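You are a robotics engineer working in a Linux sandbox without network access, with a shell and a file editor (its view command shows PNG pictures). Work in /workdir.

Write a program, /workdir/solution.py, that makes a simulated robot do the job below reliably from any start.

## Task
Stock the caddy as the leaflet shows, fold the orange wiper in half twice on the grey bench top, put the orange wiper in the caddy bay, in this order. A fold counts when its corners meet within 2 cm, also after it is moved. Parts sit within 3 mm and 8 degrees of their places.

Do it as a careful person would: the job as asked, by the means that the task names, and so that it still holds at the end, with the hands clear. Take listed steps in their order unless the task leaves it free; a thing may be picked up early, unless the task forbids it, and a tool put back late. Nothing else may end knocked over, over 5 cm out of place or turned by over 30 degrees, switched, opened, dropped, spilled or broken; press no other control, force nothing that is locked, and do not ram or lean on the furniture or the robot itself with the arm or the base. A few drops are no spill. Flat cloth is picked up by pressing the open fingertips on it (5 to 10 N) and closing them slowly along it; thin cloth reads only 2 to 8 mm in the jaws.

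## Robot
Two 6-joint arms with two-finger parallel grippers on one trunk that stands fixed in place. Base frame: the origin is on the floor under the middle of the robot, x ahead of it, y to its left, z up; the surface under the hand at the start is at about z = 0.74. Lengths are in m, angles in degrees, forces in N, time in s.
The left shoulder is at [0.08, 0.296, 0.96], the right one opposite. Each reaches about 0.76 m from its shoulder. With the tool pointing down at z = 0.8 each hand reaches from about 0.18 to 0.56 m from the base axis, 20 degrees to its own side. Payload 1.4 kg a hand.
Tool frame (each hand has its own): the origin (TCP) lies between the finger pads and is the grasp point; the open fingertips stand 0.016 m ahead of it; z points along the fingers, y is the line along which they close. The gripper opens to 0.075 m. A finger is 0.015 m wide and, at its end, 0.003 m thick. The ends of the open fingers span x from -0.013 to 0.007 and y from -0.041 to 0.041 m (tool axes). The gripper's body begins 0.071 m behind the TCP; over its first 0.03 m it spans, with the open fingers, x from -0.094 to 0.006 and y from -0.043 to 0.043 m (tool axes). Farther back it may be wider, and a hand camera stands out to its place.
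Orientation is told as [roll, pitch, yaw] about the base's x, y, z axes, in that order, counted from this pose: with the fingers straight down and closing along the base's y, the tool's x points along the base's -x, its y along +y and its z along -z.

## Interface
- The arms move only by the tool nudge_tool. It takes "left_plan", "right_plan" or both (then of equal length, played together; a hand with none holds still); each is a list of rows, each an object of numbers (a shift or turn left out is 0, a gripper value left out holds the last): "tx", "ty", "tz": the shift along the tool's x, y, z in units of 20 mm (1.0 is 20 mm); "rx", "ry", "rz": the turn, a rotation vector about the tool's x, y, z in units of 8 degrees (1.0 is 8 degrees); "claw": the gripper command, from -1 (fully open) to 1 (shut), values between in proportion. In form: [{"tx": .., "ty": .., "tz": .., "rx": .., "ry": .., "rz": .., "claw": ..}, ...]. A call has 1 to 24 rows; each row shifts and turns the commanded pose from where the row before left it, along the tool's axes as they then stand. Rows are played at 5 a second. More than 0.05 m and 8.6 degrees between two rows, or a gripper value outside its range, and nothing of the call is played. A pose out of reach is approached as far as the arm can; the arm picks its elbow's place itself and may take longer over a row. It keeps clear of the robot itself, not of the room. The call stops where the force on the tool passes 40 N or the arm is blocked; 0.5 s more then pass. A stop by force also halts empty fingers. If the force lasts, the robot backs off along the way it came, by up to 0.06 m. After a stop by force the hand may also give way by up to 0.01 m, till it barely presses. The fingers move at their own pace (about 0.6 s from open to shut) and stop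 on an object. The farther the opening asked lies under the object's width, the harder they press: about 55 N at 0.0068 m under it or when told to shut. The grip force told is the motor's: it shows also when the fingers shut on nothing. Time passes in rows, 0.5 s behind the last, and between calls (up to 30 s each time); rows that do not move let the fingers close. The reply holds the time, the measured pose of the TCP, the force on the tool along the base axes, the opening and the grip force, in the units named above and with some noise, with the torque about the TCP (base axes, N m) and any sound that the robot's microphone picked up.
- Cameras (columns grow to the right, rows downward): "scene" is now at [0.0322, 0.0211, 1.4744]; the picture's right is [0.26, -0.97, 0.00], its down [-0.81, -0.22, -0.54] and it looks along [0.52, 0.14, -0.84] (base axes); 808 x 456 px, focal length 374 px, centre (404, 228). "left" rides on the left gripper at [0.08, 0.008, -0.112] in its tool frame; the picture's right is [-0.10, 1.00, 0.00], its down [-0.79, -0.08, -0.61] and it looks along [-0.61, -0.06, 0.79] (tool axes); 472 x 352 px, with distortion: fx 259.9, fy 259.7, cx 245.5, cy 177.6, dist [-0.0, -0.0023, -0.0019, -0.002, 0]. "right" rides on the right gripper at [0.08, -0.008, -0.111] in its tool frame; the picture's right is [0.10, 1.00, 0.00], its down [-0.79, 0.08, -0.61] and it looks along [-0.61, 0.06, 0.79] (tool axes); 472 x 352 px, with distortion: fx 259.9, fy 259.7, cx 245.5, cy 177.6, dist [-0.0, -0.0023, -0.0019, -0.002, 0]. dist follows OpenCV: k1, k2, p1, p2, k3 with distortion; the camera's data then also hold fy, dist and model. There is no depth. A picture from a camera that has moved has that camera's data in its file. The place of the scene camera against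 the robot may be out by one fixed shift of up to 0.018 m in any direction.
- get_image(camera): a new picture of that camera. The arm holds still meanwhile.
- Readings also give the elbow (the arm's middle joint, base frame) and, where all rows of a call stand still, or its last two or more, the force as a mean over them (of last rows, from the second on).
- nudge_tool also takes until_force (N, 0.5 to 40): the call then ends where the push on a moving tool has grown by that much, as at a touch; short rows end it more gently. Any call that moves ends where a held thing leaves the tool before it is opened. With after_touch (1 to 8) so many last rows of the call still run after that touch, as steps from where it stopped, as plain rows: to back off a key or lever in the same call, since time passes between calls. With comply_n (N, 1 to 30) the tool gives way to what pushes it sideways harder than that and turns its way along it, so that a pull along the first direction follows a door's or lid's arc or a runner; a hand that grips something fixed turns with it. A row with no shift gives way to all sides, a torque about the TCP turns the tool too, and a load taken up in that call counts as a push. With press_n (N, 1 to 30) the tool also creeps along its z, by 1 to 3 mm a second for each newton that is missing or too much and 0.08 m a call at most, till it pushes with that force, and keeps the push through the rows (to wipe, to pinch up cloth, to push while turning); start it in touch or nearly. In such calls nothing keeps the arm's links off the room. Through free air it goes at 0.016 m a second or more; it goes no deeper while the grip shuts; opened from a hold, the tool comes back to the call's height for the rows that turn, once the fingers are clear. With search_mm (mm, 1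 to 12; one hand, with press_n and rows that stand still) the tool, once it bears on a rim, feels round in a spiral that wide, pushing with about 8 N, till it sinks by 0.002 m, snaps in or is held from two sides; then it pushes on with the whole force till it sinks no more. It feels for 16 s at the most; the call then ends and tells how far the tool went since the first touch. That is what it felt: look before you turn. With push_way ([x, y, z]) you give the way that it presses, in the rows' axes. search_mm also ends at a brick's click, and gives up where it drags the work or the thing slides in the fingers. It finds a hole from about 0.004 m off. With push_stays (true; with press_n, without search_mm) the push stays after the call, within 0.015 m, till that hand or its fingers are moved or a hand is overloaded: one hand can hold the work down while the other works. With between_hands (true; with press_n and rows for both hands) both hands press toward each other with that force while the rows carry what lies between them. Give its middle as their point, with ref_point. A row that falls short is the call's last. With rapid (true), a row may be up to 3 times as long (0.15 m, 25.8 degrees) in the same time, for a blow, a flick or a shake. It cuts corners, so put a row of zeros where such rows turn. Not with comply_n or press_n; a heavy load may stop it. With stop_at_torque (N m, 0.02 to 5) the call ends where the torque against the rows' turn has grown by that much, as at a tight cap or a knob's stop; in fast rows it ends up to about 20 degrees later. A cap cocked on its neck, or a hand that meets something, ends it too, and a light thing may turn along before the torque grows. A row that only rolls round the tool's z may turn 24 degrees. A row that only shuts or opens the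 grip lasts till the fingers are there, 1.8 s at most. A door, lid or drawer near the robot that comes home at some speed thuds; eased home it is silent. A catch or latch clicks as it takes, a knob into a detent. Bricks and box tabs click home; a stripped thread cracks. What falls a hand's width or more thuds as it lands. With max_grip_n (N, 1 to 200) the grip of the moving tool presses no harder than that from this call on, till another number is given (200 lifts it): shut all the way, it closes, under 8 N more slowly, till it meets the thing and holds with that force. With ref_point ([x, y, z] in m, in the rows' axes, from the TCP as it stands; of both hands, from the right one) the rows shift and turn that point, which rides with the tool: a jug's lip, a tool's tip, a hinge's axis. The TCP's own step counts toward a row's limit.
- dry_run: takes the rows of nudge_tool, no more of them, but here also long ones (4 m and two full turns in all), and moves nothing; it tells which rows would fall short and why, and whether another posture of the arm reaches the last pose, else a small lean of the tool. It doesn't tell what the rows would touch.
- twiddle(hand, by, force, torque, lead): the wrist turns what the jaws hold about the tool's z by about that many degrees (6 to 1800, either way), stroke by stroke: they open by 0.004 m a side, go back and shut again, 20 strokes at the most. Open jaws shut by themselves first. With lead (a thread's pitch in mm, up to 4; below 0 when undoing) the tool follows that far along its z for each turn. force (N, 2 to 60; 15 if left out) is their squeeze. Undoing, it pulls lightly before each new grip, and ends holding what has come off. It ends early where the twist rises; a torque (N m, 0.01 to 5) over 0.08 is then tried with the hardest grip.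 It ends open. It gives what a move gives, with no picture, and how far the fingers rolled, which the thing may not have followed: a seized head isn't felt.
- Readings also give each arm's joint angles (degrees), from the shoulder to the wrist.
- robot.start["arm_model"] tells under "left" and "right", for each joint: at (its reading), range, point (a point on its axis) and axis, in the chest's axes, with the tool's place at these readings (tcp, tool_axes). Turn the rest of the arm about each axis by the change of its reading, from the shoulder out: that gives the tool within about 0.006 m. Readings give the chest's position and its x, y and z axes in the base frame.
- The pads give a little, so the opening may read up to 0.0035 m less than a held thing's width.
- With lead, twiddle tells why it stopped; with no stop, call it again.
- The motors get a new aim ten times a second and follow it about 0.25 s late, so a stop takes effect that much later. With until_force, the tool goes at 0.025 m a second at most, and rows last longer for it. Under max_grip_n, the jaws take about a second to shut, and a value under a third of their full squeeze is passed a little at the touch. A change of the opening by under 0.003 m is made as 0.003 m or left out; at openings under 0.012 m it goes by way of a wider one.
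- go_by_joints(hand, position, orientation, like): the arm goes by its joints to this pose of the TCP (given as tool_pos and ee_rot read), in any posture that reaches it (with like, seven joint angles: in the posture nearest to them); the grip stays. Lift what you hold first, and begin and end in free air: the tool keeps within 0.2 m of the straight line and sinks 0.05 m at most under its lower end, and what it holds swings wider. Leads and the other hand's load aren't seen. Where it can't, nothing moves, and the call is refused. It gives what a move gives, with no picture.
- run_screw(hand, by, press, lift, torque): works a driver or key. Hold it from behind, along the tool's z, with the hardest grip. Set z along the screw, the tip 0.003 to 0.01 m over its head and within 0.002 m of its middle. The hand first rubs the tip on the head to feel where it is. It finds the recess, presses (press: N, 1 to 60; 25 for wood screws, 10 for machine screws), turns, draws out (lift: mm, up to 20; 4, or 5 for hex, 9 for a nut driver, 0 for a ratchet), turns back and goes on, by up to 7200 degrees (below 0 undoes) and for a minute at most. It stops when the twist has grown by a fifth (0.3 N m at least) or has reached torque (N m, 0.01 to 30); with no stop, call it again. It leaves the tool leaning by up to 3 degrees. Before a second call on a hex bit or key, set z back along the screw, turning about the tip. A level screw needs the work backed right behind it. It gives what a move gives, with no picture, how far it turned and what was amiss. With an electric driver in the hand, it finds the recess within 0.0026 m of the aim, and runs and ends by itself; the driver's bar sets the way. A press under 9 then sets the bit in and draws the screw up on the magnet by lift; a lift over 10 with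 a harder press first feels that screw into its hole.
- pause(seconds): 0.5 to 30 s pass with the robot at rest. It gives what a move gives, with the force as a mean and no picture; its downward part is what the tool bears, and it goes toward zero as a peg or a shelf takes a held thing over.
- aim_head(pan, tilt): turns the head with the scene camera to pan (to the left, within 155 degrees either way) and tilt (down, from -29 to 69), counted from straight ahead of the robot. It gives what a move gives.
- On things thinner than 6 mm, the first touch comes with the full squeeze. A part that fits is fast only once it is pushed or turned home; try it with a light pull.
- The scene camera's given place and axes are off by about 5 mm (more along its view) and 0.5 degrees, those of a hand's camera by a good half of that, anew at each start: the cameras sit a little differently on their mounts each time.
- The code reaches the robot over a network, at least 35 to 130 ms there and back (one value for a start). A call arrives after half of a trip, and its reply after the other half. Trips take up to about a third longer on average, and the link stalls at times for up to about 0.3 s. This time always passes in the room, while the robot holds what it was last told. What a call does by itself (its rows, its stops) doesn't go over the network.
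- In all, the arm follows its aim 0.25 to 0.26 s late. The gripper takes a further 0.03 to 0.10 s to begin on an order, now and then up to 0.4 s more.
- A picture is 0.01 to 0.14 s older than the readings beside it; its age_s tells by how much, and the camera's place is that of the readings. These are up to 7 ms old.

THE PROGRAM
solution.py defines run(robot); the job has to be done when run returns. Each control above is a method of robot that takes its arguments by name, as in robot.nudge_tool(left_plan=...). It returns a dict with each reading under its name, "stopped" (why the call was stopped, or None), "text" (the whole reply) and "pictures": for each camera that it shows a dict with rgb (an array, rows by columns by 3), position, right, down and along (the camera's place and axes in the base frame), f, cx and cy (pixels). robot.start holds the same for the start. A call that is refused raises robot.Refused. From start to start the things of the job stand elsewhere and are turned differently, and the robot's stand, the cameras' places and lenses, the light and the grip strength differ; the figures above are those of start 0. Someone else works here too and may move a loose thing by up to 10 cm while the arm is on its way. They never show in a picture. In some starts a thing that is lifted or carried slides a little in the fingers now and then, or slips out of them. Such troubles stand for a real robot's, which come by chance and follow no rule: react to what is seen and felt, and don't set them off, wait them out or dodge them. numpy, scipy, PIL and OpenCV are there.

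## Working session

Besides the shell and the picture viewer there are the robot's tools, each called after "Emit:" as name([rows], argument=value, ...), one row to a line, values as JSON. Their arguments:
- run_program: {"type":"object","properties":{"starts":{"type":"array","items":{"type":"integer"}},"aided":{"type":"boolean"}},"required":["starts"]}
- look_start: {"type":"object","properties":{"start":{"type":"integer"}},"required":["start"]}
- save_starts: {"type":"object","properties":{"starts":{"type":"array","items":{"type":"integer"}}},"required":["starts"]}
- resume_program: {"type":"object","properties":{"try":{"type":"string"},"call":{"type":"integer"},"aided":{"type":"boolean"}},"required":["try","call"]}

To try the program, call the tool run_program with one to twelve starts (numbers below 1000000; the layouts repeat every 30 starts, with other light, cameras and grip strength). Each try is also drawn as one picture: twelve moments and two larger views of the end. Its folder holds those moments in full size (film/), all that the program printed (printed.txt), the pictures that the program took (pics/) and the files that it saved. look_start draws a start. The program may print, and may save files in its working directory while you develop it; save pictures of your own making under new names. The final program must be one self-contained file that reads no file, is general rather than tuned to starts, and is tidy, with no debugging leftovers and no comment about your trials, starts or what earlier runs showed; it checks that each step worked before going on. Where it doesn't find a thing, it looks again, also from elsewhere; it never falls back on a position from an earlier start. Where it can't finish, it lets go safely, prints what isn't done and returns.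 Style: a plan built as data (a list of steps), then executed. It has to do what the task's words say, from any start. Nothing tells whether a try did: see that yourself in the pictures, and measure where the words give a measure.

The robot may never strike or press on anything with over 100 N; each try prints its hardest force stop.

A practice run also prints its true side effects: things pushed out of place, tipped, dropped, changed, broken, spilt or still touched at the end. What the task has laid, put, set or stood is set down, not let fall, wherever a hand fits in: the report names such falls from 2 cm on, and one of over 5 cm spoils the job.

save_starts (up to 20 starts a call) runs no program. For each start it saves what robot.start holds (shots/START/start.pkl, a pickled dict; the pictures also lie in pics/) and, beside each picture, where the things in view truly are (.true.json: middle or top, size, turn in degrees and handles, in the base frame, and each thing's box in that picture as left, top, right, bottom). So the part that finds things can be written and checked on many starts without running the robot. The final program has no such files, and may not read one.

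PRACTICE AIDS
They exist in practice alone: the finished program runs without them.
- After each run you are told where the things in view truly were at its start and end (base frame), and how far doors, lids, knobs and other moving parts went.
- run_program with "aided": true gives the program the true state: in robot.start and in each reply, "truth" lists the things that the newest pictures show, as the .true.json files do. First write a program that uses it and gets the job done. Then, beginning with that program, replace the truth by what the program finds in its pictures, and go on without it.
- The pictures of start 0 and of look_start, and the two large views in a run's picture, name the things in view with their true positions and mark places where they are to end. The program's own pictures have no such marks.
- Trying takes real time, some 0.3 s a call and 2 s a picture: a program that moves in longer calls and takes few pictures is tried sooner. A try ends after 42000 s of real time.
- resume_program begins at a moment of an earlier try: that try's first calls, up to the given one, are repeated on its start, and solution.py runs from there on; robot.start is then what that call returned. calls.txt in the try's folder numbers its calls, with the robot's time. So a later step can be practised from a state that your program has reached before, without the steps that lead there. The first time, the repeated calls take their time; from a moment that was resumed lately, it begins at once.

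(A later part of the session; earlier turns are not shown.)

Emit:
resume_program(try="092_start25", call=183, aided=true)

```text
start 25: the program ran to its end; ended at 370 s after 29 calls; force stops 0; side effects: none; picture: runs/095_start25/film.png
truly, at the start (base frame, m): oil bottle middle [0.507, 0.265, 0.784], turned -85.0 degrees; spirit bottle middle [0.41, 0.229, 0.778], turned -69.0 degrees; grease pot middle [0.462, 0.385, 0.764], turned 4.0 degrees; polish bottle middle [0.58, 0.252, 0.774], turned -128.0 degrees; swab tube middle [0.555, 0.142, 0.78], turned 46.0 degrees; brass brush middle [0.453, 0.217, 0.781], turned -90.0 degrees; go gauge middle [0.301, 0.254, 0.773], turned -85.0 degrees; loupe middle [0.197, 0.29, 0.761], turned 62.0 degrees; no-go gauge middle [0.254, 0.328, 0.773], turned -67.0 degrees; bristle brush middle [0.225, 0.215, 0.781], turned -93.0 degrees; orange wiper middle [0.373, -0.197, 0.763], its own corners [[0.375, -0.222, 0.741], [0.304, -0.263, 0.741], [0.411, -0.177, 0.748], [0.425, -0.092, 0.741]], 23% lying open; grey bench top top [0.498, -0.16, 0.74], turned -90.0 degrees; caddy bay top [0.298, 0.055, 0.744], turned -90.0 degrees; care caddy middle [0.348, 0.055, 0.752], turned -90.0 degrees; leaflet middle [0.707, -0.02, 0.873], turned -88.0 degrees
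truly, at the end (base frame, m): oil bottle middle [0.507, 0.265, 0.784], turned -85.0 degrees; spirit bottle middle [0.41, 0.229, 0.778], turned -69.0 degrees; grease pot middle [0.462, 0.385, 0.764], turned 4.0 degrees; polish bottle middle [0.58, 0.252, 0.774], turned -128.0 degrees; swab tube middle [0.555, 0.142, 0.78], turned 46.0 degrees; brass brush middle [0.453, 0.217, 0.781], turned -90.0 degrees; go gauge middle [0.301, 0.254, 0.773], turned -85.0 degrees; loupe middle [0.197, 0.29, 0.761], turned 62.0 degrees; no-go gauge middle [0.254, 0.328, 0.773], turned -67.0 degrees; bristle brush middle [0.225, 0.215, 0.781], turned -93.0 degrees; orange wiper middle [0.397, -0.221, 0.747], its own corners [[0.434, -0.33, 0.741], [0.444, -0.323, 0.744], [0.442, -0.288, 0.743], [0.406, -0.284, 0.748]], 29% lying open; grey bench top top [0.498, -0.16, 0.74], turned -90.0 degrees; caddy bay top [0.298, 0.055, 0.744], turned -90.0 degrees
```

```bash
cd /workdir/dev; X="width|hem|held|wiper|touch" C=200 ./FF.sh 4 0.8 3,4,5,6,7,8,9,10,11,12,13,-1
```

```text
c1 wiper # strip [[0.497, -0.377, 0.741], [0.504, -0.365, 0.742], [0.253, -0.215, 0.741], [0.267, -0.211, 0.743]] 0.48 0.769 sides [0.284 0.014 0.292 0.015]
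c1 # strip fold1 err [0.0139 0.0147] all 0.2929
c1 chosen 11.9 [(-63, 40, ([ 0.4417, -0.1988])), (-33, -10, ([ 0.3785, -0.295 ]))]
c3 edge off -0.0001922221036338316 120
c7 touch {'left': (([-1.1,  1.9, -2.4]), ([ 0.4,  0.6, 10.2])), 'right': (([-0.7, -1.2, -1.5]), ([ 0.7, -0.4,  8.9]))}
c12 closed [0.0027, 0.0019]
c12 wiper closed [[0.493, -0.373, 0.744], [0.498, -0.368, 0.744], [0.258, -0.213, 0.741], [0.272, -0.212, 0.742]] 0.43 0.772 sides [0.273 0.007 0.286 0.014]
c16 wiper lifted [[0.494, -0.369, 0.746], [0.498, -0.366, 0.745], [0.259, -0.214, 0.741], [0.274, -0.213, 0.742]] 0.42 0.78 sides [0.27  0.005 0.283 0.015]
c18 wiper hanging [[0.488, -0.367, 0.825], [0.491, -0.339, 0.805], [0.473, -0.313, 0.757], [0.464, -0.315, 0.775]] 0.15 0.93 sides [0.076 0.035 0.057 0.02 ]
c21 touch {'left': (([ 1.3, -0.9,  1.1]), ([-0.9,  0.7,  3.3])), 'right': (([-1.6,  0.5,  3.1]), ([-0.4, -0.5,  6. ]))}
c23 wiper placed [[0.431, -0.333, 0.741], [0.443, -0.326, 0.744], [0.442, -0.289, 0.743], [0.407, -0.284, 0.75]] 0.28 0.763 sides [0.055 0.014 0.037 0.036]
c23 placed fold1 err [0.0142 0.036 ] all 0.0556
c26 wiper opened [[0.433, -0.33, 0.741], [0.444, -0.323, 0.744], [0.442, -0.288, 0.743], [0.406, -0.284, 0.748]] 0.28 0.767 sides [0.054 0.013 0.035 0.037]
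c26 opened fold1 err [0.0134 0.0366] all 0.0546
c29 wiper # square [[0.434, -0.33, 0.741], [0.444, -0.323, 0.744], [0.442, -0.288, 0.743], [0.406, -0.284, 0.748]] 0.29 0.771 sides [0.054 0.013 0.035 0.037]
c29 # square fold1 err [0.0126 0.0366] all 0.0546
c29 misfit [0.1682 0.1683 0.1549 0.1366] 0.0033 -0.0176 0.0081
s 1r 2l 3r 4l 5r 6s 7l 8r 9s 10l 11r 12l 13r 14s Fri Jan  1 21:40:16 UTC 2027
```

View /workdir/view/v.png

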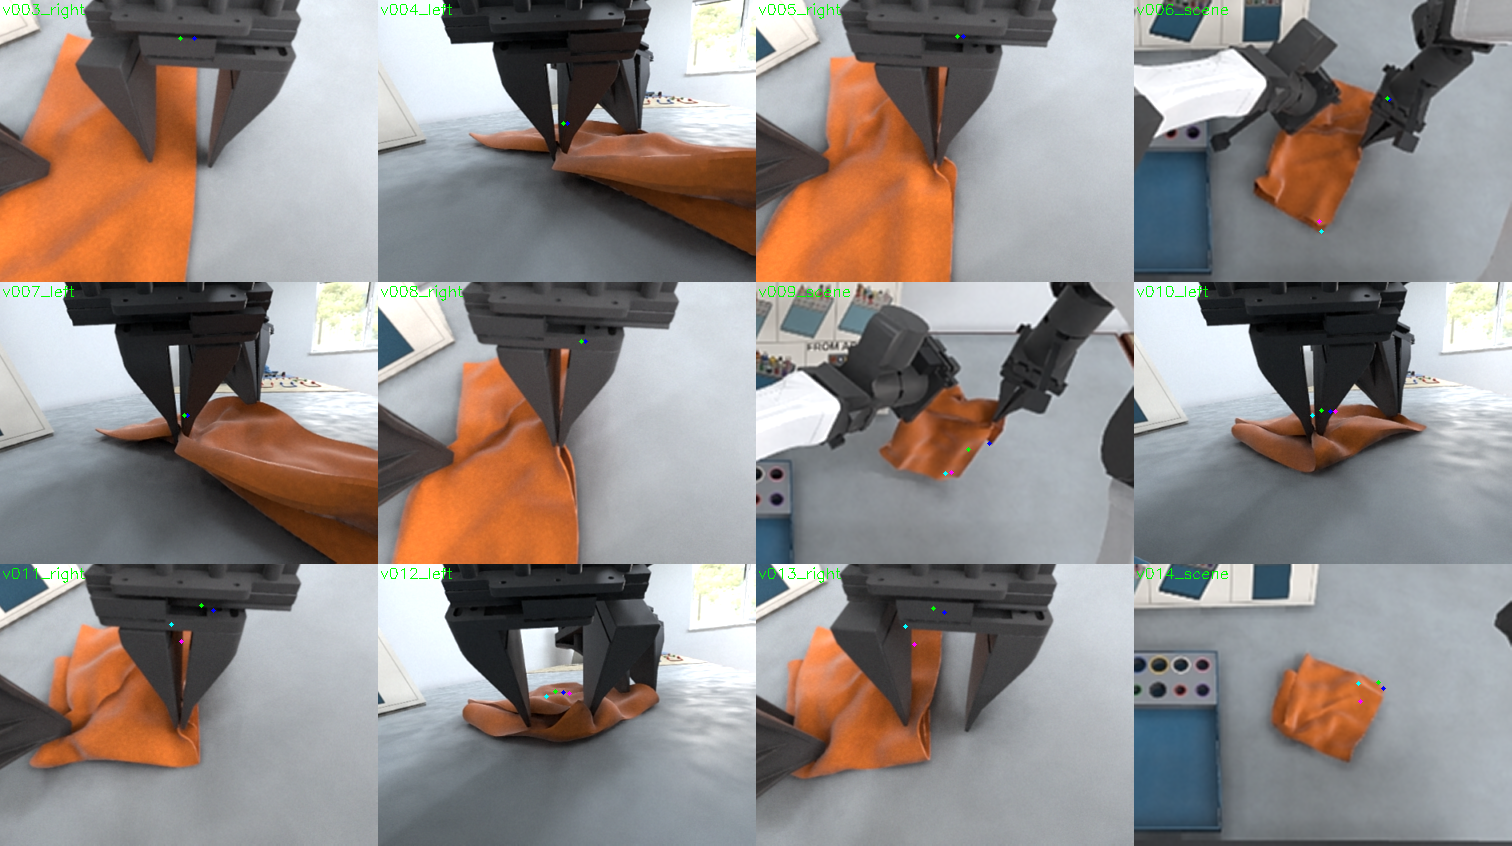

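```bash
cd /workdir/dev; grep -E "wiper|fold1 err|misfit" ../runs/088_start15/log.txt | tail -32 | sed 's/np.float64//g; s/array//g; s/^\[[0-9]*s \(c[0-9]*\) t[0-9.]*\]/\1/' | cut -c1-170 | grep -E "c30[0-9]|c3[1-3][0-9]"; ls ../runs/088_start15 | grep scene | tail -8 | tr '\n' ' '; python3 sc.py x $(python3 cyc.py 088_start15:cycle3,cycle4,strip,square) $(python3 cyc.py 088_start22:cycle1,cycle2,cycle3,cycle4) 4 1.6 0.25 2>&1 | tail -3; cat sc.py cyc.py
```

```text
c308 misfit [0.284  0.2946 0.2951 0.2789] 0.0045 -0.0057 0.0065
c320 wiper closed [[0.285, -0.09, 0.741], [0.292, -0.369, 0.744], [0.553, -0.378, 0.742], [0.546, -0.087, 0.741]] 0.89 0.757 sides [0.261 0.279 0.261 0.291]
c323 wiper hanging [[0.318, -0.256, 0.773], [0.555, -0.39, 0.788], [0.57, -0.385, 0.792], [0.322, -0.257, 0.774]] 0.12 0.933 sides [0.004 0.273 0.016 0.28 ]
c330 wiper placed [[0.331, -0.218, 0.741], [0.578, -0.352, 0.757], [0.595, -0.34, 0.743], [0.338, -0.211, 0.741]] 0.46 0.771 sides [0.01  0.281 0.025 0.288]
c330 placed fold1 err [0.0099 0.0251] all 0.2908
c333 wiper opened [[0.331, -0.218, 0.741], [0.576, -0.355, 0.746], [0.591, -0.348, 0.743], [0.338, -0.211, 0.741]] 0.47 0.768 sides [0.01  0.281 0.017 0.288]
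c333 opened fold1 err [0.0099 0.0168] all 0.2907
c336 wiper # strip [[0.331, -0.218, 0.741], [0.576, -0.355, 0.746], [0.591, -0.348, 0.742], [0.338, -0.211, 0.741]] 0.48 0.77 sides [0.01  0.281 0.017 0.288]
c336 # strip fold1 err [0.0099 0.017 ] all 0.2907
c336 misfit [0.1437 0.3005 0.1434 0.2873] 0.007 -0.0065 0.0012
v126_scene.pkl v127_scene.pkl v130_scene.pkl v131_scene.pkl v134_scene.pkl v135_scene.pkl v138_scene.pkl v145_scene.pkl     ims=[]; S=float(sys.argv[4]); cols=int(sys.argv[3])
                                       ~~~^^^^^^^^^^^^^
ValueError: invalid literal for int() with base 10: '088_start22:66,088_start22:78,088_start22:90,088_start22:93'
from lib import *
import sys,glob
# sc.py RUN n1,n2 cols scale : scene crops round the wiper with true corners
ims=[]; S=float(sys.argv[4]); cols=int(sys.argv[3])
for item in sys.argv[2].split(','):
    run,n=item.split(':') if ':' in item else (sys.argv[1],item)
    v=load_view(glob.glob(f'../runs/{run}*/v{int(n):03d}_*.pkl')[0]); w=v.truth['orange wiper']
    c=v.project(np.array(w['own_corners'])); m=v.project(np.array([w['centre']]))[0].astype(int); R=int(sys.argv[5]) if len(sys.argv)>5 else 70
    im=cv2.getRectSubPix(v.rgb.astype(np.float32),(2*R,2*R),tuple(map(float,m))); im=cv2.resize(im,None,fx=S,fy=S,interpolation=cv2.INTER_CUBIC); im=np.clip(im*1.25,0,255).astype(np.uint8)[...,::-1].copy()
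    for k,p in enumerate((c-m+R)*S): cv2.circle(im,tuple(int(x) for x in p),2,[(255,0,0),(0,255,0),(255,255,0),(255,0,255)][k],-1)
    cv2.putText(im,item,(2,14),0,0.5,(0,255,0)); ims.append(im)
while len(ims)%cols: ims.append(ims[0]*0)
cv2.imwrite('../view/v.png',np.vstack([np.hstack(ims[i:i+cols]) for i in range(0,len(ims),cols)]))
import sys,glob,pickle,re
# cyc.py RUN tag,tag -> RUN:n list of scene views with those survey tags
out=[]
for a in sys.argv[1:]:
    R,tags=a.split(':'); tags=tags.split(',')
    calls={int(m.group(1)):m.group(2) for m in re.finditer(r' c(\d+) t[\d.]+\] # (\w+)',open(f'../runs/{R}/log.txt').read())}
    for f in sorted(glob.glob(f'../runs/{R}/v*_scene.pkl')):
        d=pickle.load(open(f,'rb'))
        if calls.get(d['calls']) in tags: out.append(f"{R}:{int(f.split('/v')[-1][:3])}")
print(','.join(out))
```

```bash
cd /workdir/dev; cat > c43lib.py <<'E'
def edge_gather(point,inward,depth=0.032,out=0.008,rise=0.0035):
    w=depth+out
    return Pinch(at_height(point+(depth-out)/2*inward,BENCH_Z+0.0015),inward,w,inward*w/2,rise=rise)
def fold_first(rig, room, outline):
    far = Hem.toward(outline, 0)
    corners = {hand: far.corners[other(hand)] for hand in SIDE}
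    def refined(corners,views):
        out=dict(corners)
        for hand,c in corners.items():
            seen=corners_seen(views,c,outline.middle-c,0.02)
            if seen: out[hand]=seen[0].point
        dbg('corners',out); return out
    corners=refined(corners,[rig.look('scene')])
    def crease_of(corners):
        inward=-Hem(corners).inward
        return Hem({hand: corner+HALF_SIDE*inward for hand,corner in corners.items()})
    crease=crease_of(corners)
    pinches = {hand: first_pleats(crease.corners[hand], side * crease.along) for hand, side in SIDE.items()}
    motion = taking(crease.corners['left'], -90 - heading_of(crease.along), np.array([0.33,-0.085,WIPER_Z+PLY]))
    holds = choose_holds(room, pinches, motions=[motion])
    hover_over(rig, room, holds, 0.08)
    seen=crease_of(refined(corners,[rig.look(hand) for hand in SIDE]))
    holds={hand:hold.moved(pose_of(seen.corners[hand]-crease.corners[hand])) for hand,hold in holds.items()}
    double_over(rig, room, close_on(rig, holds), motion, level(180))
E
cat c43lib.py > c43.py; cat >> c43.py <<'E'
def run(robot):
    rig,caddy=dev_setup(robot,park=False); room=dev_room(caddy)
    o=survey(rig,'flat'); fold_first(rig,room,o); park(rig,room); o=survey(rig,'strip'); SE('strip'); o.misfit(WIPER_SIDE,HALF_SIDE)
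E
python3 build.py c43.py 25
```

```text
(no output)
```

Emit:
resume_program(try="063_start25", call=154, aided=true)

```text
start 25: the program ran to its end; ended at 324 s after 28 calls; force stops 0; side effects: none; picture: runs/096_start25/film.png
truly, at the start (base frame, m): oil bottle middle [0.507, 0.265, 0.784], turned -85.0 degrees; spirit bottle middle [0.41, 0.229, 0.778], turned -69.0 degrees; grease pot middle [0.462, 0.385, 0.764], turned 4.0 degrees; polish bottle middle [0.58, 0.252, 0.774], turned -128.0 degrees; swab tube middle [0.555, 0.142, 0.78], turned 46.0 degrees; brass brush middle [0.453, 0.217, 0.781], turned -90.0 degrees; go gauge middle [0.301, 0.254, 0.773], turned -85.0 degrees; loupe middle [0.197, 0.29, 0.761], turned 62.0 degrees; no-go gauge middle [0.254, 0.328, 0.773], turned -67.0 degrees; bristle brush middle [0.225, 0.215, 0.781], turned -93.0 degrees; orange wiper middle [0.373, -0.197, 0.763], its own corners [[0.375, -0.222, 0.741], [0.304, -0.263, 0.741], [0.411, -0.177, 0.748], [0.425, -0.092, 0.741]], 23% lying open; grey bench top top [0.498, -0.16, 0.74], turned -90.0 degrees; caddy bay top [0.298, 0.055, 0.744], turned -90.0 degrees; care caddy middle [0.348, 0.055, 0.752], turned -90.0 degrees; leaflet middle [0.707, -0.02, 0.873], turned -88.0 degrees
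truly, at the end (base frame, m): oil bottle middle [0.507, 0.265, 0.784], turned -85.0 degrees; spirit bottle middle [0.41, 0.229, 0.778], turned -69.0 degrees; grease pot middle [0.462, 0.385, 0.764], turned 4.0 degrees; polish bottle middle [0.58, 0.252, 0.774], turned -128.0 degrees; swab tube middle [0.555, 0.142, 0.78], turned 46.0 degrees; brass brush middle [0.453, 0.217, 0.781], turned -90.0 degrees; go gauge middle [0.301, 0.254, 0.773], turned -85.0 degrees; loupe middle [0.197, 0.29, 0.761], turned 62.0 degrees; no-go gauge middle [0.254, 0.328, 0.773], turned -67.0 degrees; bristle brush middle [0.225, 0.215, 0.781], turned -93.0 degrees; orange wiper middle [0.389, -0.224, 0.743], its own corners [[0.441, -0.375, 0.743], [0.456, -0.372, 0.741], [0.462, -0.083, 0.755], [0.452, -0.085, 0.752]], 49% lying open; grey bench top top [0.498, -0.16, 0.74], turned -90.0 degrees; caddy bay top [0.298, 0.055, 0.744], turned -90.0 degrees
```

```bash
cd /workdir/dev; X="corners|wiper|touch" C=200 ./FF.sh 4 0.8 4,6,7,8,9,10,12,-1
```

```text
c1 wiper # flat [[0.274, -0.385, 0.741], [0.548, -0.372, 0.741], [0.534, -0.081, 0.744], [0.257, -0.104, 0.741]] 0.97 0.759 sides [0.282 0.274 0.291 0.278]
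c1 # flat fold1 err [0.2743 0.278 ] all 0.4
c2 corners {'left': ([ 0.5312, -0.0848,  0.742 ]), 'right': ([ 0.5471, -0.375 ,  0.742 ])}
c2 chosen 2.0 [(-87, 15, ([ 0.3861, -0.1047])), (-87, 0, ([ 0.3998, -0.3561]))]
c5 corners {'left': ([ 0.5312, -0.0848,  0.742 ]), 'right': ([ 0.5534, -0.373 ,  0.742 ])}
c9 touch {'left': (([ 0.3, -0.3, -0.3]), ([-2. ,  2. ,  8.7])), 'right': (([-1.4, -1.2, -2. ]), ([-0.7, -0.4,  9.3]))}
c14 closed [0.0019, 0.0022]
c14 wiper closed [[0.274, -0.386, 0.741], [0.533, -0.373, 0.741], [0.519, -0.08, 0.745], [0.263, -0.097, 0.741]] 0.9 0.756 sides [0.289 0.259 0.293 0.257]
c17 wiper hanging [[0.498, -0.36, 0.777], [0.505, -0.363, 0.781], [0.488, -0.094, 0.784], [0.482, -0.095, 0.793]] 0.09 0.933 sides [0.266 0.009 0.27  0.011]
c20 touch {'left': (([-2.4,  0.6, -0.6]), ([-1.5,  1.1,  5. ])), 'right': (([ 1.6,  0.4, -0.1]), ([0.3, 0.3, 1. ]))}
c22 wiper placed [[0.444, -0.374, 0.744], [0.459, -0.371, 0.741], [0.461, -0.083, 0.755], [0.451, -0.084, 0.751]] 0.47 0.761 sides [0.29  0.016 0.288 0.011]
c22 placed fold1 err [0.0156 0.0108] all 0.2917
c25 wiper opened [[0.441, -0.374, 0.744], [0.456, -0.372, 0.741], [0.462, -0.083, 0.755], [0.452, -0.085, 0.752]] 0.48 0.762 sides [0.289 0.015 0.289 0.011]
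c25 opened fold1 err [0.0154 0.0106] all 0.292
c28 wiper # strip [[0.441, -0.375, 0.743], [0.456, -0.372, 0.741], [0.462, -0.083, 0.755], [0.452, -0.085, 0.752]] 0.49 0.768 sides [0.29  0.015 0.289 0.011]
c28 # strip fold1 err [0.0154 0.0106] all 0.293
c28 wiper strip [[0.441, -0.375, 0.743], [0.456, -0.372, 0.741], [0.462, -0.083, 0.755], [0.452, -0.085, 0.752]] 0.49 0.768 sides [0.29  0.015 0.289 0.011]
c28 strip errors (along, out) [([0.441, -0.375], [-3.0, -15.0, 2.0]), ([0.452, -0.085], [-2.0, -10.0, -3.0])]
c28 misfit [0.1322 0.2954 0.1462 0.2945] 0.0023 -0.0061 0.0044
s 1s 2l 3r 4l 5r 6l 7r 8s 9l 10r 11l 12r 13s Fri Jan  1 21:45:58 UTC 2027
```

View /workdir/view/v.png

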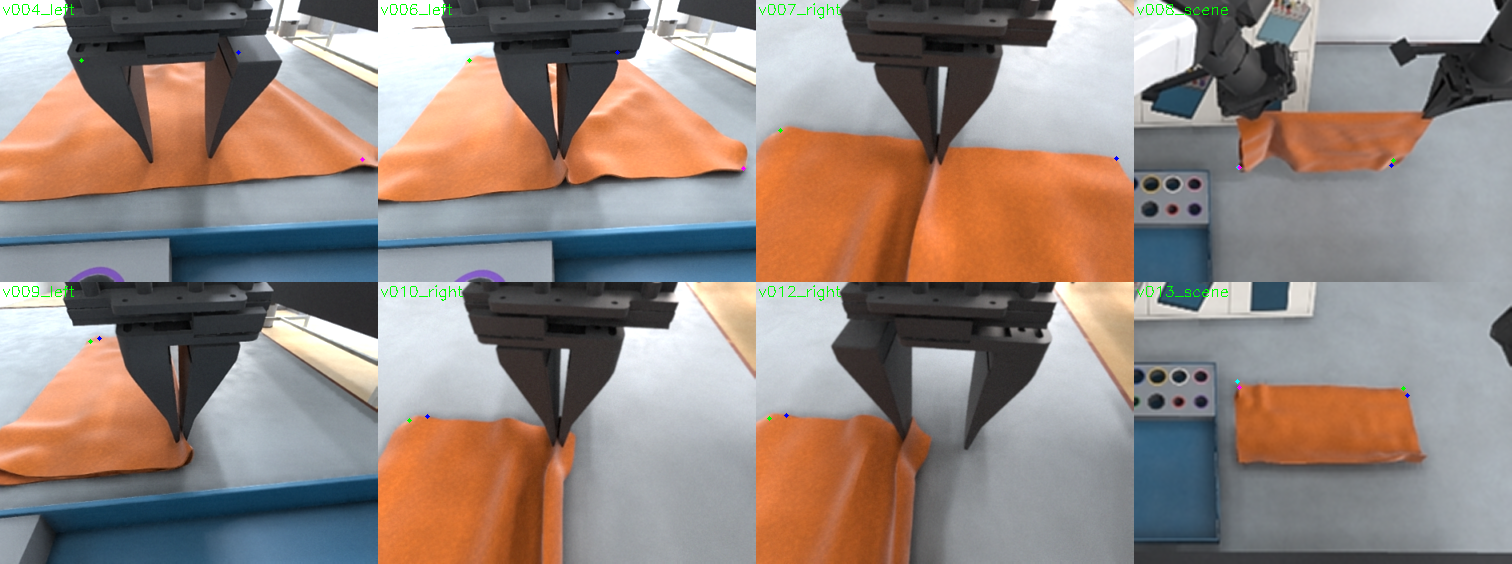

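```bash
cd /workdir/dev; cat c43lib.py > c44.py; cat >> c44.py <<'E'
def rolled(axes,t,angle): return Rotation.from_rotvec(np.cross(UP,t)*np.radians(angle)).as_matrix()@axes
def run(robot):
    rig,caddy=dev_setup(robot,park=False); room=dev_room(caddy)
    o=survey(rig,'strip')
    end,goal=Hem.toward(o,90),Hem.toward(o,-90); t=unit(goal.middle-end.middle)
    point=end.middle+0.012*level(0)
    idle=rig.arms['left'].balls
    holds=choose_holds(room,{'right':[edge_gather(point,end.inward)]},idle)
    hover_over(rig,room,holds,0.04)
    closer=Outline(rig.look('right'),point)
    along, inward = ((closer.points[closer.sure] - point) @ way for way in (end.along, end.inward))
    near = (np.abs(along) < 0.04) & (np.abs(inward) < 0.02)
    dbg('edge off', np.median(inward[near]), near.sum())
    holds["right"] = holds["right"].moved(pose_of(np.median(inward[near]) * end.inward))
    holds=close_on(rig,holds); h=holds['right']
    rig.look('right'); rig.look('scene'); W('lifted')
    start=h.pinch.at(0); L=(goal.middle-start)@t-0.040
    st=[(0.1,0.04,5),(0.22,0.06,15),(0.36,0.072,25),(0.5,0.076,35),(0.64,0.072,45),(0.78,0.06,55),(0.9,0.042,60),(1,0.026,60)]
    poses=[at_tip(start+s*L*t+z*UP,rolled(h.axes,t,a)) for s,z,a in st]
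    follow(rig,room,{'right':poses[:4]},step=0.02); rig.look('right'); rig.look('scene'); W('top')
    follow(rig,room,{'right':poses[4:]},step=0.02,rest=2); rig.look('right'); rig.look('scene'); W('down')
    p=rig.arms['right'].pose; up=p[:3,1]*np.sign(p[2,1])
    ops=line(0.003,0.045,6)
    rig.press({'right':[shifted(p,up*x/2) for x in ops]},{},{'right':ops},rest=2); rig.look('right'); FE('opened')
    p=rig.arms['right'].pose
    rig.move({'right':[shifted(p,0.04*t+0.005*UP),shifted(p,0.06*t+0.05*UP)]},step=0.012); rig.look('right'); FE('out')
    park(rig,room); o=survey(rig,'square'); o.misfit(HALF_SIDE,HALF_SIDE)
E
python3 build.py c44.py 25
```

```text
(no output)
```

Emit:
resume_program(try="096_start25", call=182, aided=true)

```text
start 25: the program ran to its end; ended at 354 s after 25 calls; force stops 0; side effects: none; picture: runs/097_start25/film.png
truly, at the start (base frame, m): oil bottle middle [0.507, 0.265, 0.784], turned -85.0 degrees; spirit bottle middle [0.41, 0.229, 0.778], turned -69.0 degrees; grease pot middle [0.462, 0.385, 0.764], turned 4.0 degrees; polish bottle middle [0.58, 0.252, 0.774], turned -128.0 degrees; swab tube middle [0.555, 0.142, 0.78], turned 46.0 degrees; brass brush middle [0.453, 0.217, 0.781], turned -90.0 degrees; go gauge middle [0.301, 0.254, 0.773], turned -85.0 degrees; loupe middle [0.197, 0.29, 0.761], turned 62.0 degrees; no-go gauge middle [0.254, 0.328, 0.773], turned -67.0 degrees; bristle brush middle [0.225, 0.215, 0.781], turned -93.0 degrees; orange wiper middle [0.373, -0.197, 0.763], its own corners [[0.375, -0.222, 0.741], [0.304, -0.263, 0.741], [0.411, -0.177, 0.748], [0.425, -0.092, 0.741]], 23% lying open; grey bench top top [0.498, -0.16, 0.74], turned -90.0 degrees; caddy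 bay top [0.298, 0.055, 0.744], turned -90.0 degrees; care caddy middle [0.348, 0.055, 0.752], turned -90.0 degrees; leaflet middle [0.707, -0.02, 0.873], turned -88.0 degrees
truly, at the end (base frame, m): oil bottle middle [0.507, 0.265, 0.784], turned -85.0 degrees; spirit bottle middle [0.41, 0.229, 0.778], turned -69.0 degrees; grease pot middle [0.462, 0.385, 0.764], turned 4.0 degrees; polish bottle middle [0.58, 0.252, 0.774], turned -128.0 degrees; swab tube middle [0.555, 0.142, 0.78], turned 46.0 degrees; brass brush middle [0.453, 0.217, 0.781], turned -90.0 degrees; go gauge middle [0.301, 0.254, 0.773], turned -85.0 degrees; loupe middle [0.197, 0.29, 0.761], turned 62.0 degrees; no-go gauge middle [0.254, 0.328, 0.773], turned -67.0 degrees; bristle brush middle [0.225, 0.215, 0.781], turned -93.0 degrees; orange wiper middle [0.389, -0.291, 0.748], its own corners [[0.441, -0.374, 0.743], [0.46, -0.363, 0.741], [0.451, -0.346, 0.747], [0.45, -0.34, 0.75]], 27% lying open; grey bench top top [0.498, -0.16, 0.74], turned -90.0 degrees; caddy bay top [0.298, 0.055, 0.744], turned -90.0 degrees
```

```bash
cd /workdir/dev; X="corners|wiper|touch" C=200 ./FF.sh 4 0.8 2,3,4,5,6,7,8,9,10,11,-1
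```

```text
c1 wiper # strip [[0.441, -0.375, 0.743], [0.456, -0.372, 0.741], [0.462, -0.083, 0.755], [0.452, -0.085, 0.752]] 0.49 0.768 sides [0.29  0.015 0.289 0.011]
c1 # strip fold1 err [0.0154 0.0106] all 0.293
c1 chosen 1.4 [(-1, 25, ([ 0.4034, -0.0901]))]
c3 edge off -0.0003297225128573392 81
c7 touch {'right': (([-1.1,  0.4, -1.2]), ([-0.1,  0.6, 10.2]))}
c10 closed [0.0024]
c10 wiper closed [[0.441, -0.374, 0.743], [0.459, -0.362, 0.741], [0.462, -0.111, 0.759], [0.455, -0.105, 0.751]] 0.46 0.769 sides [0.269 0.022 0.252 0.012]
c13 wiper lifted [[0.441, -0.374, 0.744], [0.459, -0.362, 0.741], [0.467, -0.109, 0.768], [0.459, -0.107, 0.767]] 0.46 0.785 sides [0.269 0.022 0.255 0.008]
c16 wiper top [[0.441, -0.374, 0.744], [0.459, -0.362, 0.741], [0.456, -0.239, 0.803], [0.445, -0.235, 0.805]] 0.34 0.852 sides [0.152 0.022 0.138 0.012]
c19 wiper down [[0.441, -0.374, 0.744], [0.46, -0.363, 0.741], [0.451, -0.345, 0.746], [0.443, -0.343, 0.75]] 0.26 0.812 sides [0.032 0.022 0.021 0.009]
c21 wiper opened [[0.441, -0.374, 0.744], [0.459, -0.363, 0.741], [0.449, -0.346, 0.748], [0.448, -0.341, 0.751]] 0.27 0.784 sides [0.034 0.021 0.021 0.006]
c21 opened fold1 err [0.0213 0.0059] all 0.0345
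c23 wiper out [[0.441, -0.374, 0.743], [0.46, -0.363, 0.741], [0.451, -0.346, 0.747], [0.45, -0.34, 0.75]] 0.27 0.778 sides [0.036 0.022 0.02  0.007]
c23 out fold1 err [0.022  0.0068] all 0.0359
c25 wiper # square [[0.441, -0.374, 0.743], [0.46, -0.363, 0.741], [0.451, -0.346, 0.747], [0.45, -0.34, 0.75]] 0.27 0.778 sides [0.036 0.022 0.02  0.007]
c25 # square fold1 err [0.022  0.0068] all 0.0359
c25 misfit [0.1377 0.1531 0.1482 0.149 ] 0.0042 -0.0064 0.0041
s 1r 2r 3r 4r 5s 6r 7s 8r 9s 10r 11r 12s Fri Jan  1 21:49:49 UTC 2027
```

View /workdir/view/v.png

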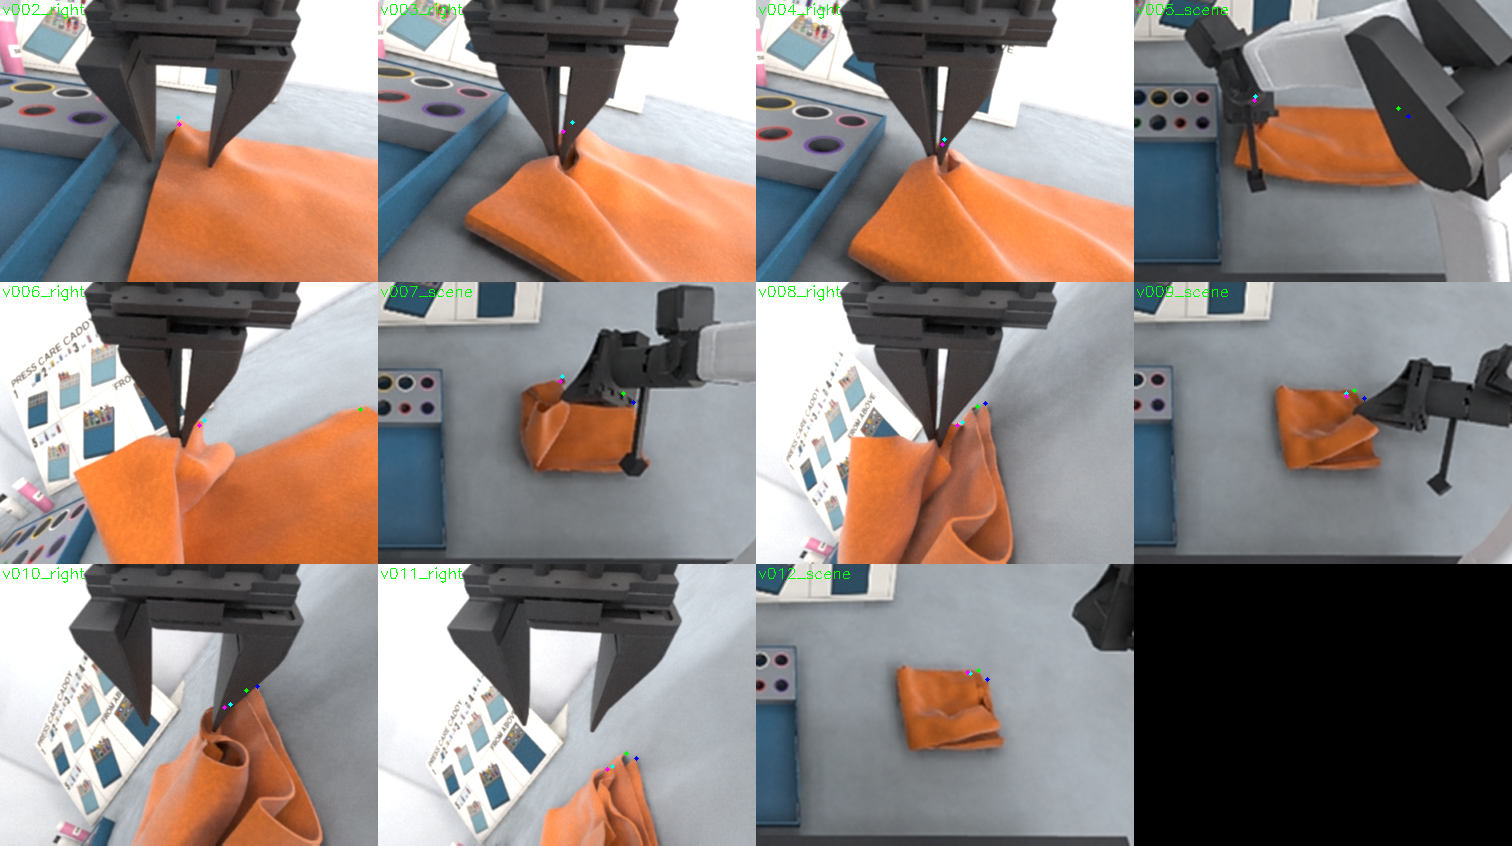

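```bash
cd /workdir/dev; cat > c45t.py <<'E'
def rolled(axes,t,angle): return Rotation.from_rotvec(np.cross(UP,t)*np.radians(angle)).as_matrix()@axes
def flip(rig,room,o,A=0.06,D=0.022,SHORT=0.015,ROLL=60,H=0.02):
    end,goal=Hem.toward(o,90),Hem.toward(o,-90); t=-goal.inward
    point=end.corners['left']+A*end.along
    idle=rig.arms['left'].balls
    holds=choose_holds(room,{'right':[edge_gather(point,end.inward,D)]},idle)
    hover_over(rig,room,holds,0.04)
    closer=Outline(rig.look('right'),point)
    along, inward = ((closer.points[closer.sure] - point) @ way for way in (end.along, end.inward))
    near = (np.abs(along) < 0.03) & (np.abs(inward) < 0.02)
    off=np.median(inward[near])*end.inward
    holds["right"] = holds["right"].moved(pose_of(off))
    holds=close_on(rig,holds); h=holds['right']
    start=h.pinch.at(0); aim=at_height(goal.corners['right']-A*goal.along+SHORT*goal.inward,start[2]); dbg('aim',start,aim)
    st=[(0.1,0.04,0.1),(0.22,0.06,0.25),(0.36,0.072,0.4),(0.5,0.076,0.6),(0.64,0.072,0.75),(0.78,0.06,0.9),(0.9,0.042,1),(1,H,1)]
    poses=[at_tip(start+s*(aim-start)+z*UP,rolled(h.axes,t,a*ROLL)) for s,z,a in st]
    follow(rig,room,{'right':poses},step=0.02,rest=2); rig.look('right'); W('down')
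    p=rig.arms['right'].pose; up=p[:3,1]*np.sign(p[2,1])
    ops=line(0.003,0.035,5)
    rig.press({'right':[shifted(p,up*x/2) for x in ops]},{},{'right':ops},rest=2)
    p=rig.arms['right'].pose
    rig.move({'right':[shifted(p,0.04*t+0.005*UP),shifted(p,0.06*t+0.05*UP)]},step=0.012); rig.look('right')
    park(rig,room); o=survey(rig,'square'); o.misfit(HALF_SIDE,HALF_SIDE)
def run(robot):
    rig,caddy=dev_setup(robot,park=False); room=dev_room(caddy)
    flip(rig,room,survey(rig,'strip'),ARGS)
E
cat > B.sh <<'E'
#!/bin/bash
# B.sh template 'args' [start] [lib]
cd /workdir/dev; (cat ${4:-c43lib.py}; sed "s/ARGS/$2/" $1) > cur.py; python3 build.py cur.py ${3:-25}
E
cat > V.sh <<'E'
#!/bin/bash
# V.sh N cols scale views : digest of the last N runs
cd /workdir/dev; RS=$(ls ../runs | tail -$1); A=""
for R in $RS; do echo == $R; grep -E "closed \[0|Error|TROUB|Trouble|misfit|wiper (${T:-closed|down|# square})|# [a-z]* fold1 err${X:+|$X}" ../runs/$R/log.txt | sed 's/np.float64//g; s/array//g; s/^\[[0-9]*s \(c[0-9]*\) t[0-9.]*\]/\1/; s/sides.*//' | cut -c1-${C:-170}; A="$A $R:$4"; done; python3 full.py $2 $3 $A; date
E
chmod +x B.sh V.sh; ./B.sh c45t.py 'A=0.07,D=0.020'
```

```text
(no output)
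```

Emit:
resume_program(try="096_start25", call=182, aided=true)

```text
start 25: the program ran to its end; ended at 353 s after 18 calls; force stops 0; side effects: none; picture: runs/098_start25/film.png
truly, at the start (base frame, m): oil bottle middle [0.507, 0.265, 0.784], turned -85.0 degrees; spirit bottle middle [0.41, 0.229, 0.778], turned -69.0 degrees; grease pot middle [0.462, 0.385, 0.764], turned 4.0 degrees; polish bottle middle [0.58, 0.252, 0.774], turned -128.0 degrees; swab tube middle [0.555, 0.142, 0.78], turned 46.0 degrees; brass brush middle [0.453, 0.217, 0.781], turned -90.0 degrees; go gauge middle [0.301, 0.254, 0.773], turned -85.0 degrees; loupe middle [0.197, 0.29, 0.761], turned 62.0 degrees; no-go gauge middle [0.254, 0.328, 0.773], turned -67.0 degrees; bristle brush middle [0.225, 0.215, 0.781], turned -93.0 degrees; orange wiper middle [0.373, -0.197, 0.763], its own corners [[0.375, -0.222, 0.741], [0.304, -0.263, 0.741], [0.411, -0.177, 0.748], [0.425, -0.092, 0.741]], 23% lying open; grey bench top top [0.498, -0.16, 0.74], turned -90.0 degrees; caddy bay top [0.298, 0.055, 0.744], turned -90.0 degrees; care caddy middle [0.348, 0.055, 0.752], turned -90.0 degrees; leaflet middle [0.707, -0.02, 0.873], turned -88.0 degrees
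truly, at the end (base frame, m): oil bottle middle [0.507, 0.265, 0.784], turned -85.0 degrees; spirit bottle middle [0.41, 0.229, 0.778], turned -69.0 degrees; grease pot middle [0.462, 0.385, 0.764], turned 4.0 degrees; polish bottle middle [0.58, 0.252, 0.774], turned -128.0 degrees; swab tube middle [0.555, 0.142, 0.78], turned 46.0 degrees; brass brush middle [0.453, 0.217, 0.781], turned -90.0 degrees; go gauge middle [0.301, 0.254, 0.773], turned -85.0 degrees; loupe middle [0.197, 0.29, 0.761], turned 62.0 degrees; no-go gauge middle [0.254, 0.328, 0.773], turned -67.0 degrees; bristle brush middle [0.225, 0.215, 0.781], turned -93.0 degrees; orange wiper middle [0.394, -0.28, 0.748], its own corners [[0.441, -0.374, 0.743], [0.459, -0.362, 0.741], [0.437, -0.342, 0.745], [0.455, -0.194, 0.752]], 31% lying open; grey bench top top [0.498, -0.16, 0.74], turned -90.0 degrees; caddy bay top [0.298, 0.055, 0.744], turned -90.0 degrees
```

```bash
cd /workdir/dev; ./B.sh c45t.py 'A=0.03,D=0.022'
```

```text
(no output)
```

Emit:
resume_program(try="096_start25", call=182, aided=true)

```text
start 25: the program ran to its end; ended at 354 s after 18 calls; force stops 0; side effects: none; picture: runs/099_start25/film.png
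truly, at the start (base frame, m): oil bottle middle [0.507, 0.265, 0.784], turned -85.0 degrees; spirit bottle middle [0.41, 0.229, 0.778], turned -69.0 degrees; grease pot middle [0.462, 0.385, 0.764], turned 4.0 degrees; polish bottle middle [0.58, 0.252, 0.774], turned -128.0 degrees; swab tube middle [0.555, 0.142, 0.78], turned 46.0 degrees; brass brush middle [0.453, 0.217, 0.781], turned -90.0 degrees; go gauge middle [0.301, 0.254, 0.773], turned -85.0 degrees; loupe middle [0.197, 0.29, 0.761], turned 62.0 degrees; no-go gauge middle [0.254, 0.328, 0.773], turned -67.0 degrees; bristle brush middle [0.225, 0.215, 0.781], turned -93.0 degrees; orange wiper middle [0.373, -0.197, 0.763], its own corners [[0.375, -0.222, 0.741], [0.304, -0.263, 0.741], [0.411, -0.177, 0.748], [0.425, -0.092, 0.741]], 23% lying open; grey bench top top [0.498, -0.16, 0.74], turned -90.0 degrees; caddy bay top [0.298, 0.055, 0.744], turned -90.0 degrees; care caddy middle [0.348, 0.055, 0.752], turned -90.0 degrees; leaflet middle [0.707, -0.02, 0.873], turned -88.0 degrees
truly, at the end (base frame, m): oil bottle middle [0.507, 0.265, 0.784], turned -85.0 degrees; spirit bottle middle [0.41, 0.229, 0.778], turned -69.0 degrees; grease pot middle [0.462, 0.385, 0.764], turned 4.0 degrees; polish bottle middle [0.58, 0.252, 0.774], turned -128.0 degrees; swab tube middle [0.555, 0.142, 0.78], turned 46.0 degrees; brass brush middle [0.453, 0.217, 0.781], turned -90.0 degrees; go gauge middle [0.301, 0.254, 0.773], turned -85.0 degrees; loupe middle [0.197, 0.29, 0.761], turned 62.0 degrees; no-go gauge middle [0.254, 0.328, 0.773], turned -67.0 degrees; bristle brush middle [0.225, 0.215, 0.781], turned -93.0 degrees; orange wiper middle [0.391, -0.293, 0.748], its own corners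 [[0.444, -0.37, 0.741], [0.466, -0.361, 0.741], [0.45, -0.375, 0.745], [0.452, -0.363, 0.747]], 25% lying open; grey bench top top [0.498, -0.16, 0.74], turned -90.0 degrees; caddy bay top [0.298, 0.055, 0.744], turned -90.0 degrees
```

```bash
cd /workdir/dev; ./V.sh 2 4 0.8 3,4,5,-1
```

```text
== 098_start25
c1 # strip fold1 err [0.0154 0.0106] all 0.293
c10 closed [0.0016]
c10 wiper closed [[0.441, -0.374, 0.743], [0.46, -0.363, 0.741], [0.457, -0.078, 0.754], [0.452, -0.082, 0.75]] 0.49 0.769 
c13 wiper down [[0.441, -0.374, 0.743], [0.459, -0.362, 0.741], [0.429, -0.333, 0.744], [0.455, -0.194, 0.752]] 0.31 0.774 
c18 wiper # square [[0.441, -0.374, 0.743], [0.459, -0.362, 0.741], [0.437, -0.342, 0.745], [0.455, -0.194, 0.752]] 0.31 0.771 
c18 # square fold1 err [0.0217 0.1493] all 0.1808
c18 misfit [0.1272 0.2116 0.1765 0.1411] 0.0091 -0.0094 0.0502
== 099_start25
c1 # strip fold1 err [0.0154 0.0106] all 0.293
c10 closed [0.0032]
c10 wiper closed [[0.441, -0.375, 0.743], [0.462, -0.364, 0.741], [0.459, -0.087, 0.758], [0.453, -0.087, 0.753]] 0.49 0.768 
c13 wiper down [[0.444, -0.37, 0.743], [0.464, -0.361, 0.741], [0.453, -0.372, 0.765], [0.449, -0.366, 0.764]] 0.25 0.775 
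c18 wiper # square [[0.444, -0.37, 0.741], [0.466, -0.361, 0.741], [0.45, -0.375, 0.745], [0.452, -0.363, 0.747]] 0.25 0.775 
c18 # square fold1 err [0.0122 0.0216] all 0.0238
c18 misfit [0.1346 0.1451 0.1467 0.1442] 0.0058 -0.0082 0.0111
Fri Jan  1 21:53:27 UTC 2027
```

View /workdir/view/v.png

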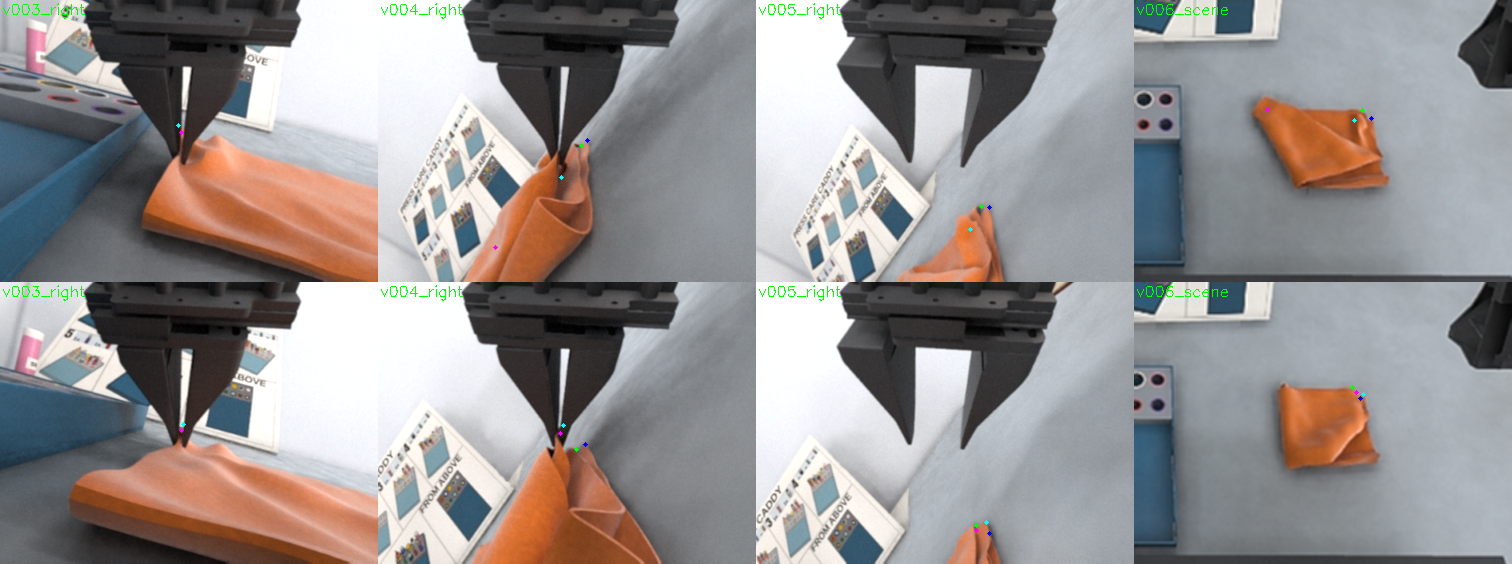

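```bash
cd /workdir/dev; for r in 097 098 099; do grep -E "^c(5|6|7|8|9|10|11) " ../runs/${r}_start25/moves.txt | cut -c1-210; echo; done
```

```text
c5 t331.3 right at [ 0.3991 -0.0899  0.7645] off [-2.9 -3.1 -3.6] [-0.08  0.24  0.47  0.03  0.06  0.12] F [ 0.   0.3 -0.4] open 0.0397 {} None []
c6 t332.2 right at [ 0.4055 -0.0851  0.77  ] off [2.6 2.7 2.3] [-0.01 -0.11 -0.34 -0.24 -0.21 -0.07] F [-0.5 -0.2 -0.2] open 0.0397 {} None []
c7 t333.8 right at [ 0.4021 -0.0879  0.7577] off [-0.9  0.4 -1.3] [-0.03  0.13  0.06 -0.06 -0.36  0.11] F [-0.1  0.6 10.2] open 0.0394 {} None []
c9 t337.3 right at [ 0.4068 -0.1001  0.7605] off [5.3 5.3 3.7] [-0.1  -0.45 -0.09 -1.26 -0.55  0.12] F [1.49 0.91 6.97] open 0.0024 {} None []
c11 t338.8 right at [ 0.4107 -0.0978  0.7884] off [3.9 2.2 3. ] [-0.12  0.06 -0.88  0.35 -0.01  0.27] F [ 0.5  0.3 -1.2] open 0.0024 {} None []

c5 t331.3 right at [ 0.3903 -0.0832  0.7653] off [-1.  -1.5 -2.4] [0.01 0.35 0.01 0.13 0.17 0.07] F [ 0.   0.  -0.5] open 0.0275 {} None []
c6 t332.3 right at [ 0.391  -0.081   0.7671] off [-0.3  0.7 -0.4] [ 0.1   0.1  -0.08  0.02  0.    0.02] F [0.4 0.6 0.1] open 0.0275 {} None []
c7 t333.9 right at [ 0.3896 -0.0805  0.7569] off [-1.4  0.8 -1.6] [ 0.01  0.14  0.07 -0.06 -0.51  0.13] F [-0.3  0.3  9.4] open 0.0275 {} None []
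c9 t336.5 right at [ 0.39   -0.0829  0.7573] off [ 0.6 10.4  1.1] [ 0.34 -0.08 -0.39 -0.84 -1.68  0.3 ] F [-0.77  2.38  7.17] open 0.0016 {} None []
c11 t337.8 right at [ 0.3932 -0.079   0.7857] off [3.1 4.  3.6] [ 0.25  0.03 -0.85  0.23  0.43  0.07] F [ 0.2  0.1 -0.7] open 0.0016 {} None []

c5 t331.5 right at [ 0.4295 -0.0814  0.7664] off [3.5 1.1 0.5] [-0.18  0.38 -0.66 -0.07  0.1   0.07] F [ 0.9  0.1 -0.2] open 0.0297 {} None []
c6 t332.5 right at [ 0.4258 -0.0847  0.7656] off [-1.1 -0.5 -0.5] [ 0.07 -0.04  0.17  0.06  0.07  0.07] F [ 0.2  0.8 -0.2] open 0.0297 {} None []
c7 t334.1 right at [ 0.4262 -0.0822  0.7553] off [-0.7  2.  -1.8] [ 0.05  0.25 -0.26  0.23 -0.63 -0.08] F [-1.3  0.3  7.4] open 0.0294 {} None []
c9 t337.0 right at [ 0.426  -0.0861  0.756 ] off [-0.7 11.1  1.4] [ 0.66 -0.14 -0.04 -1.15 -1.55 -0.09] F [-1.42  1.96  7.69] open 0.0032 {} None []
c11 t338.2 right at [ 0.4275 -0.0854  0.7811] off [1.3 0.7 0.1] [ 0.07  0.29 -0.31 -0.17  0.3  -0.45] F [ 0.2  1.  -1.3] open 0.0019 {} None []
```

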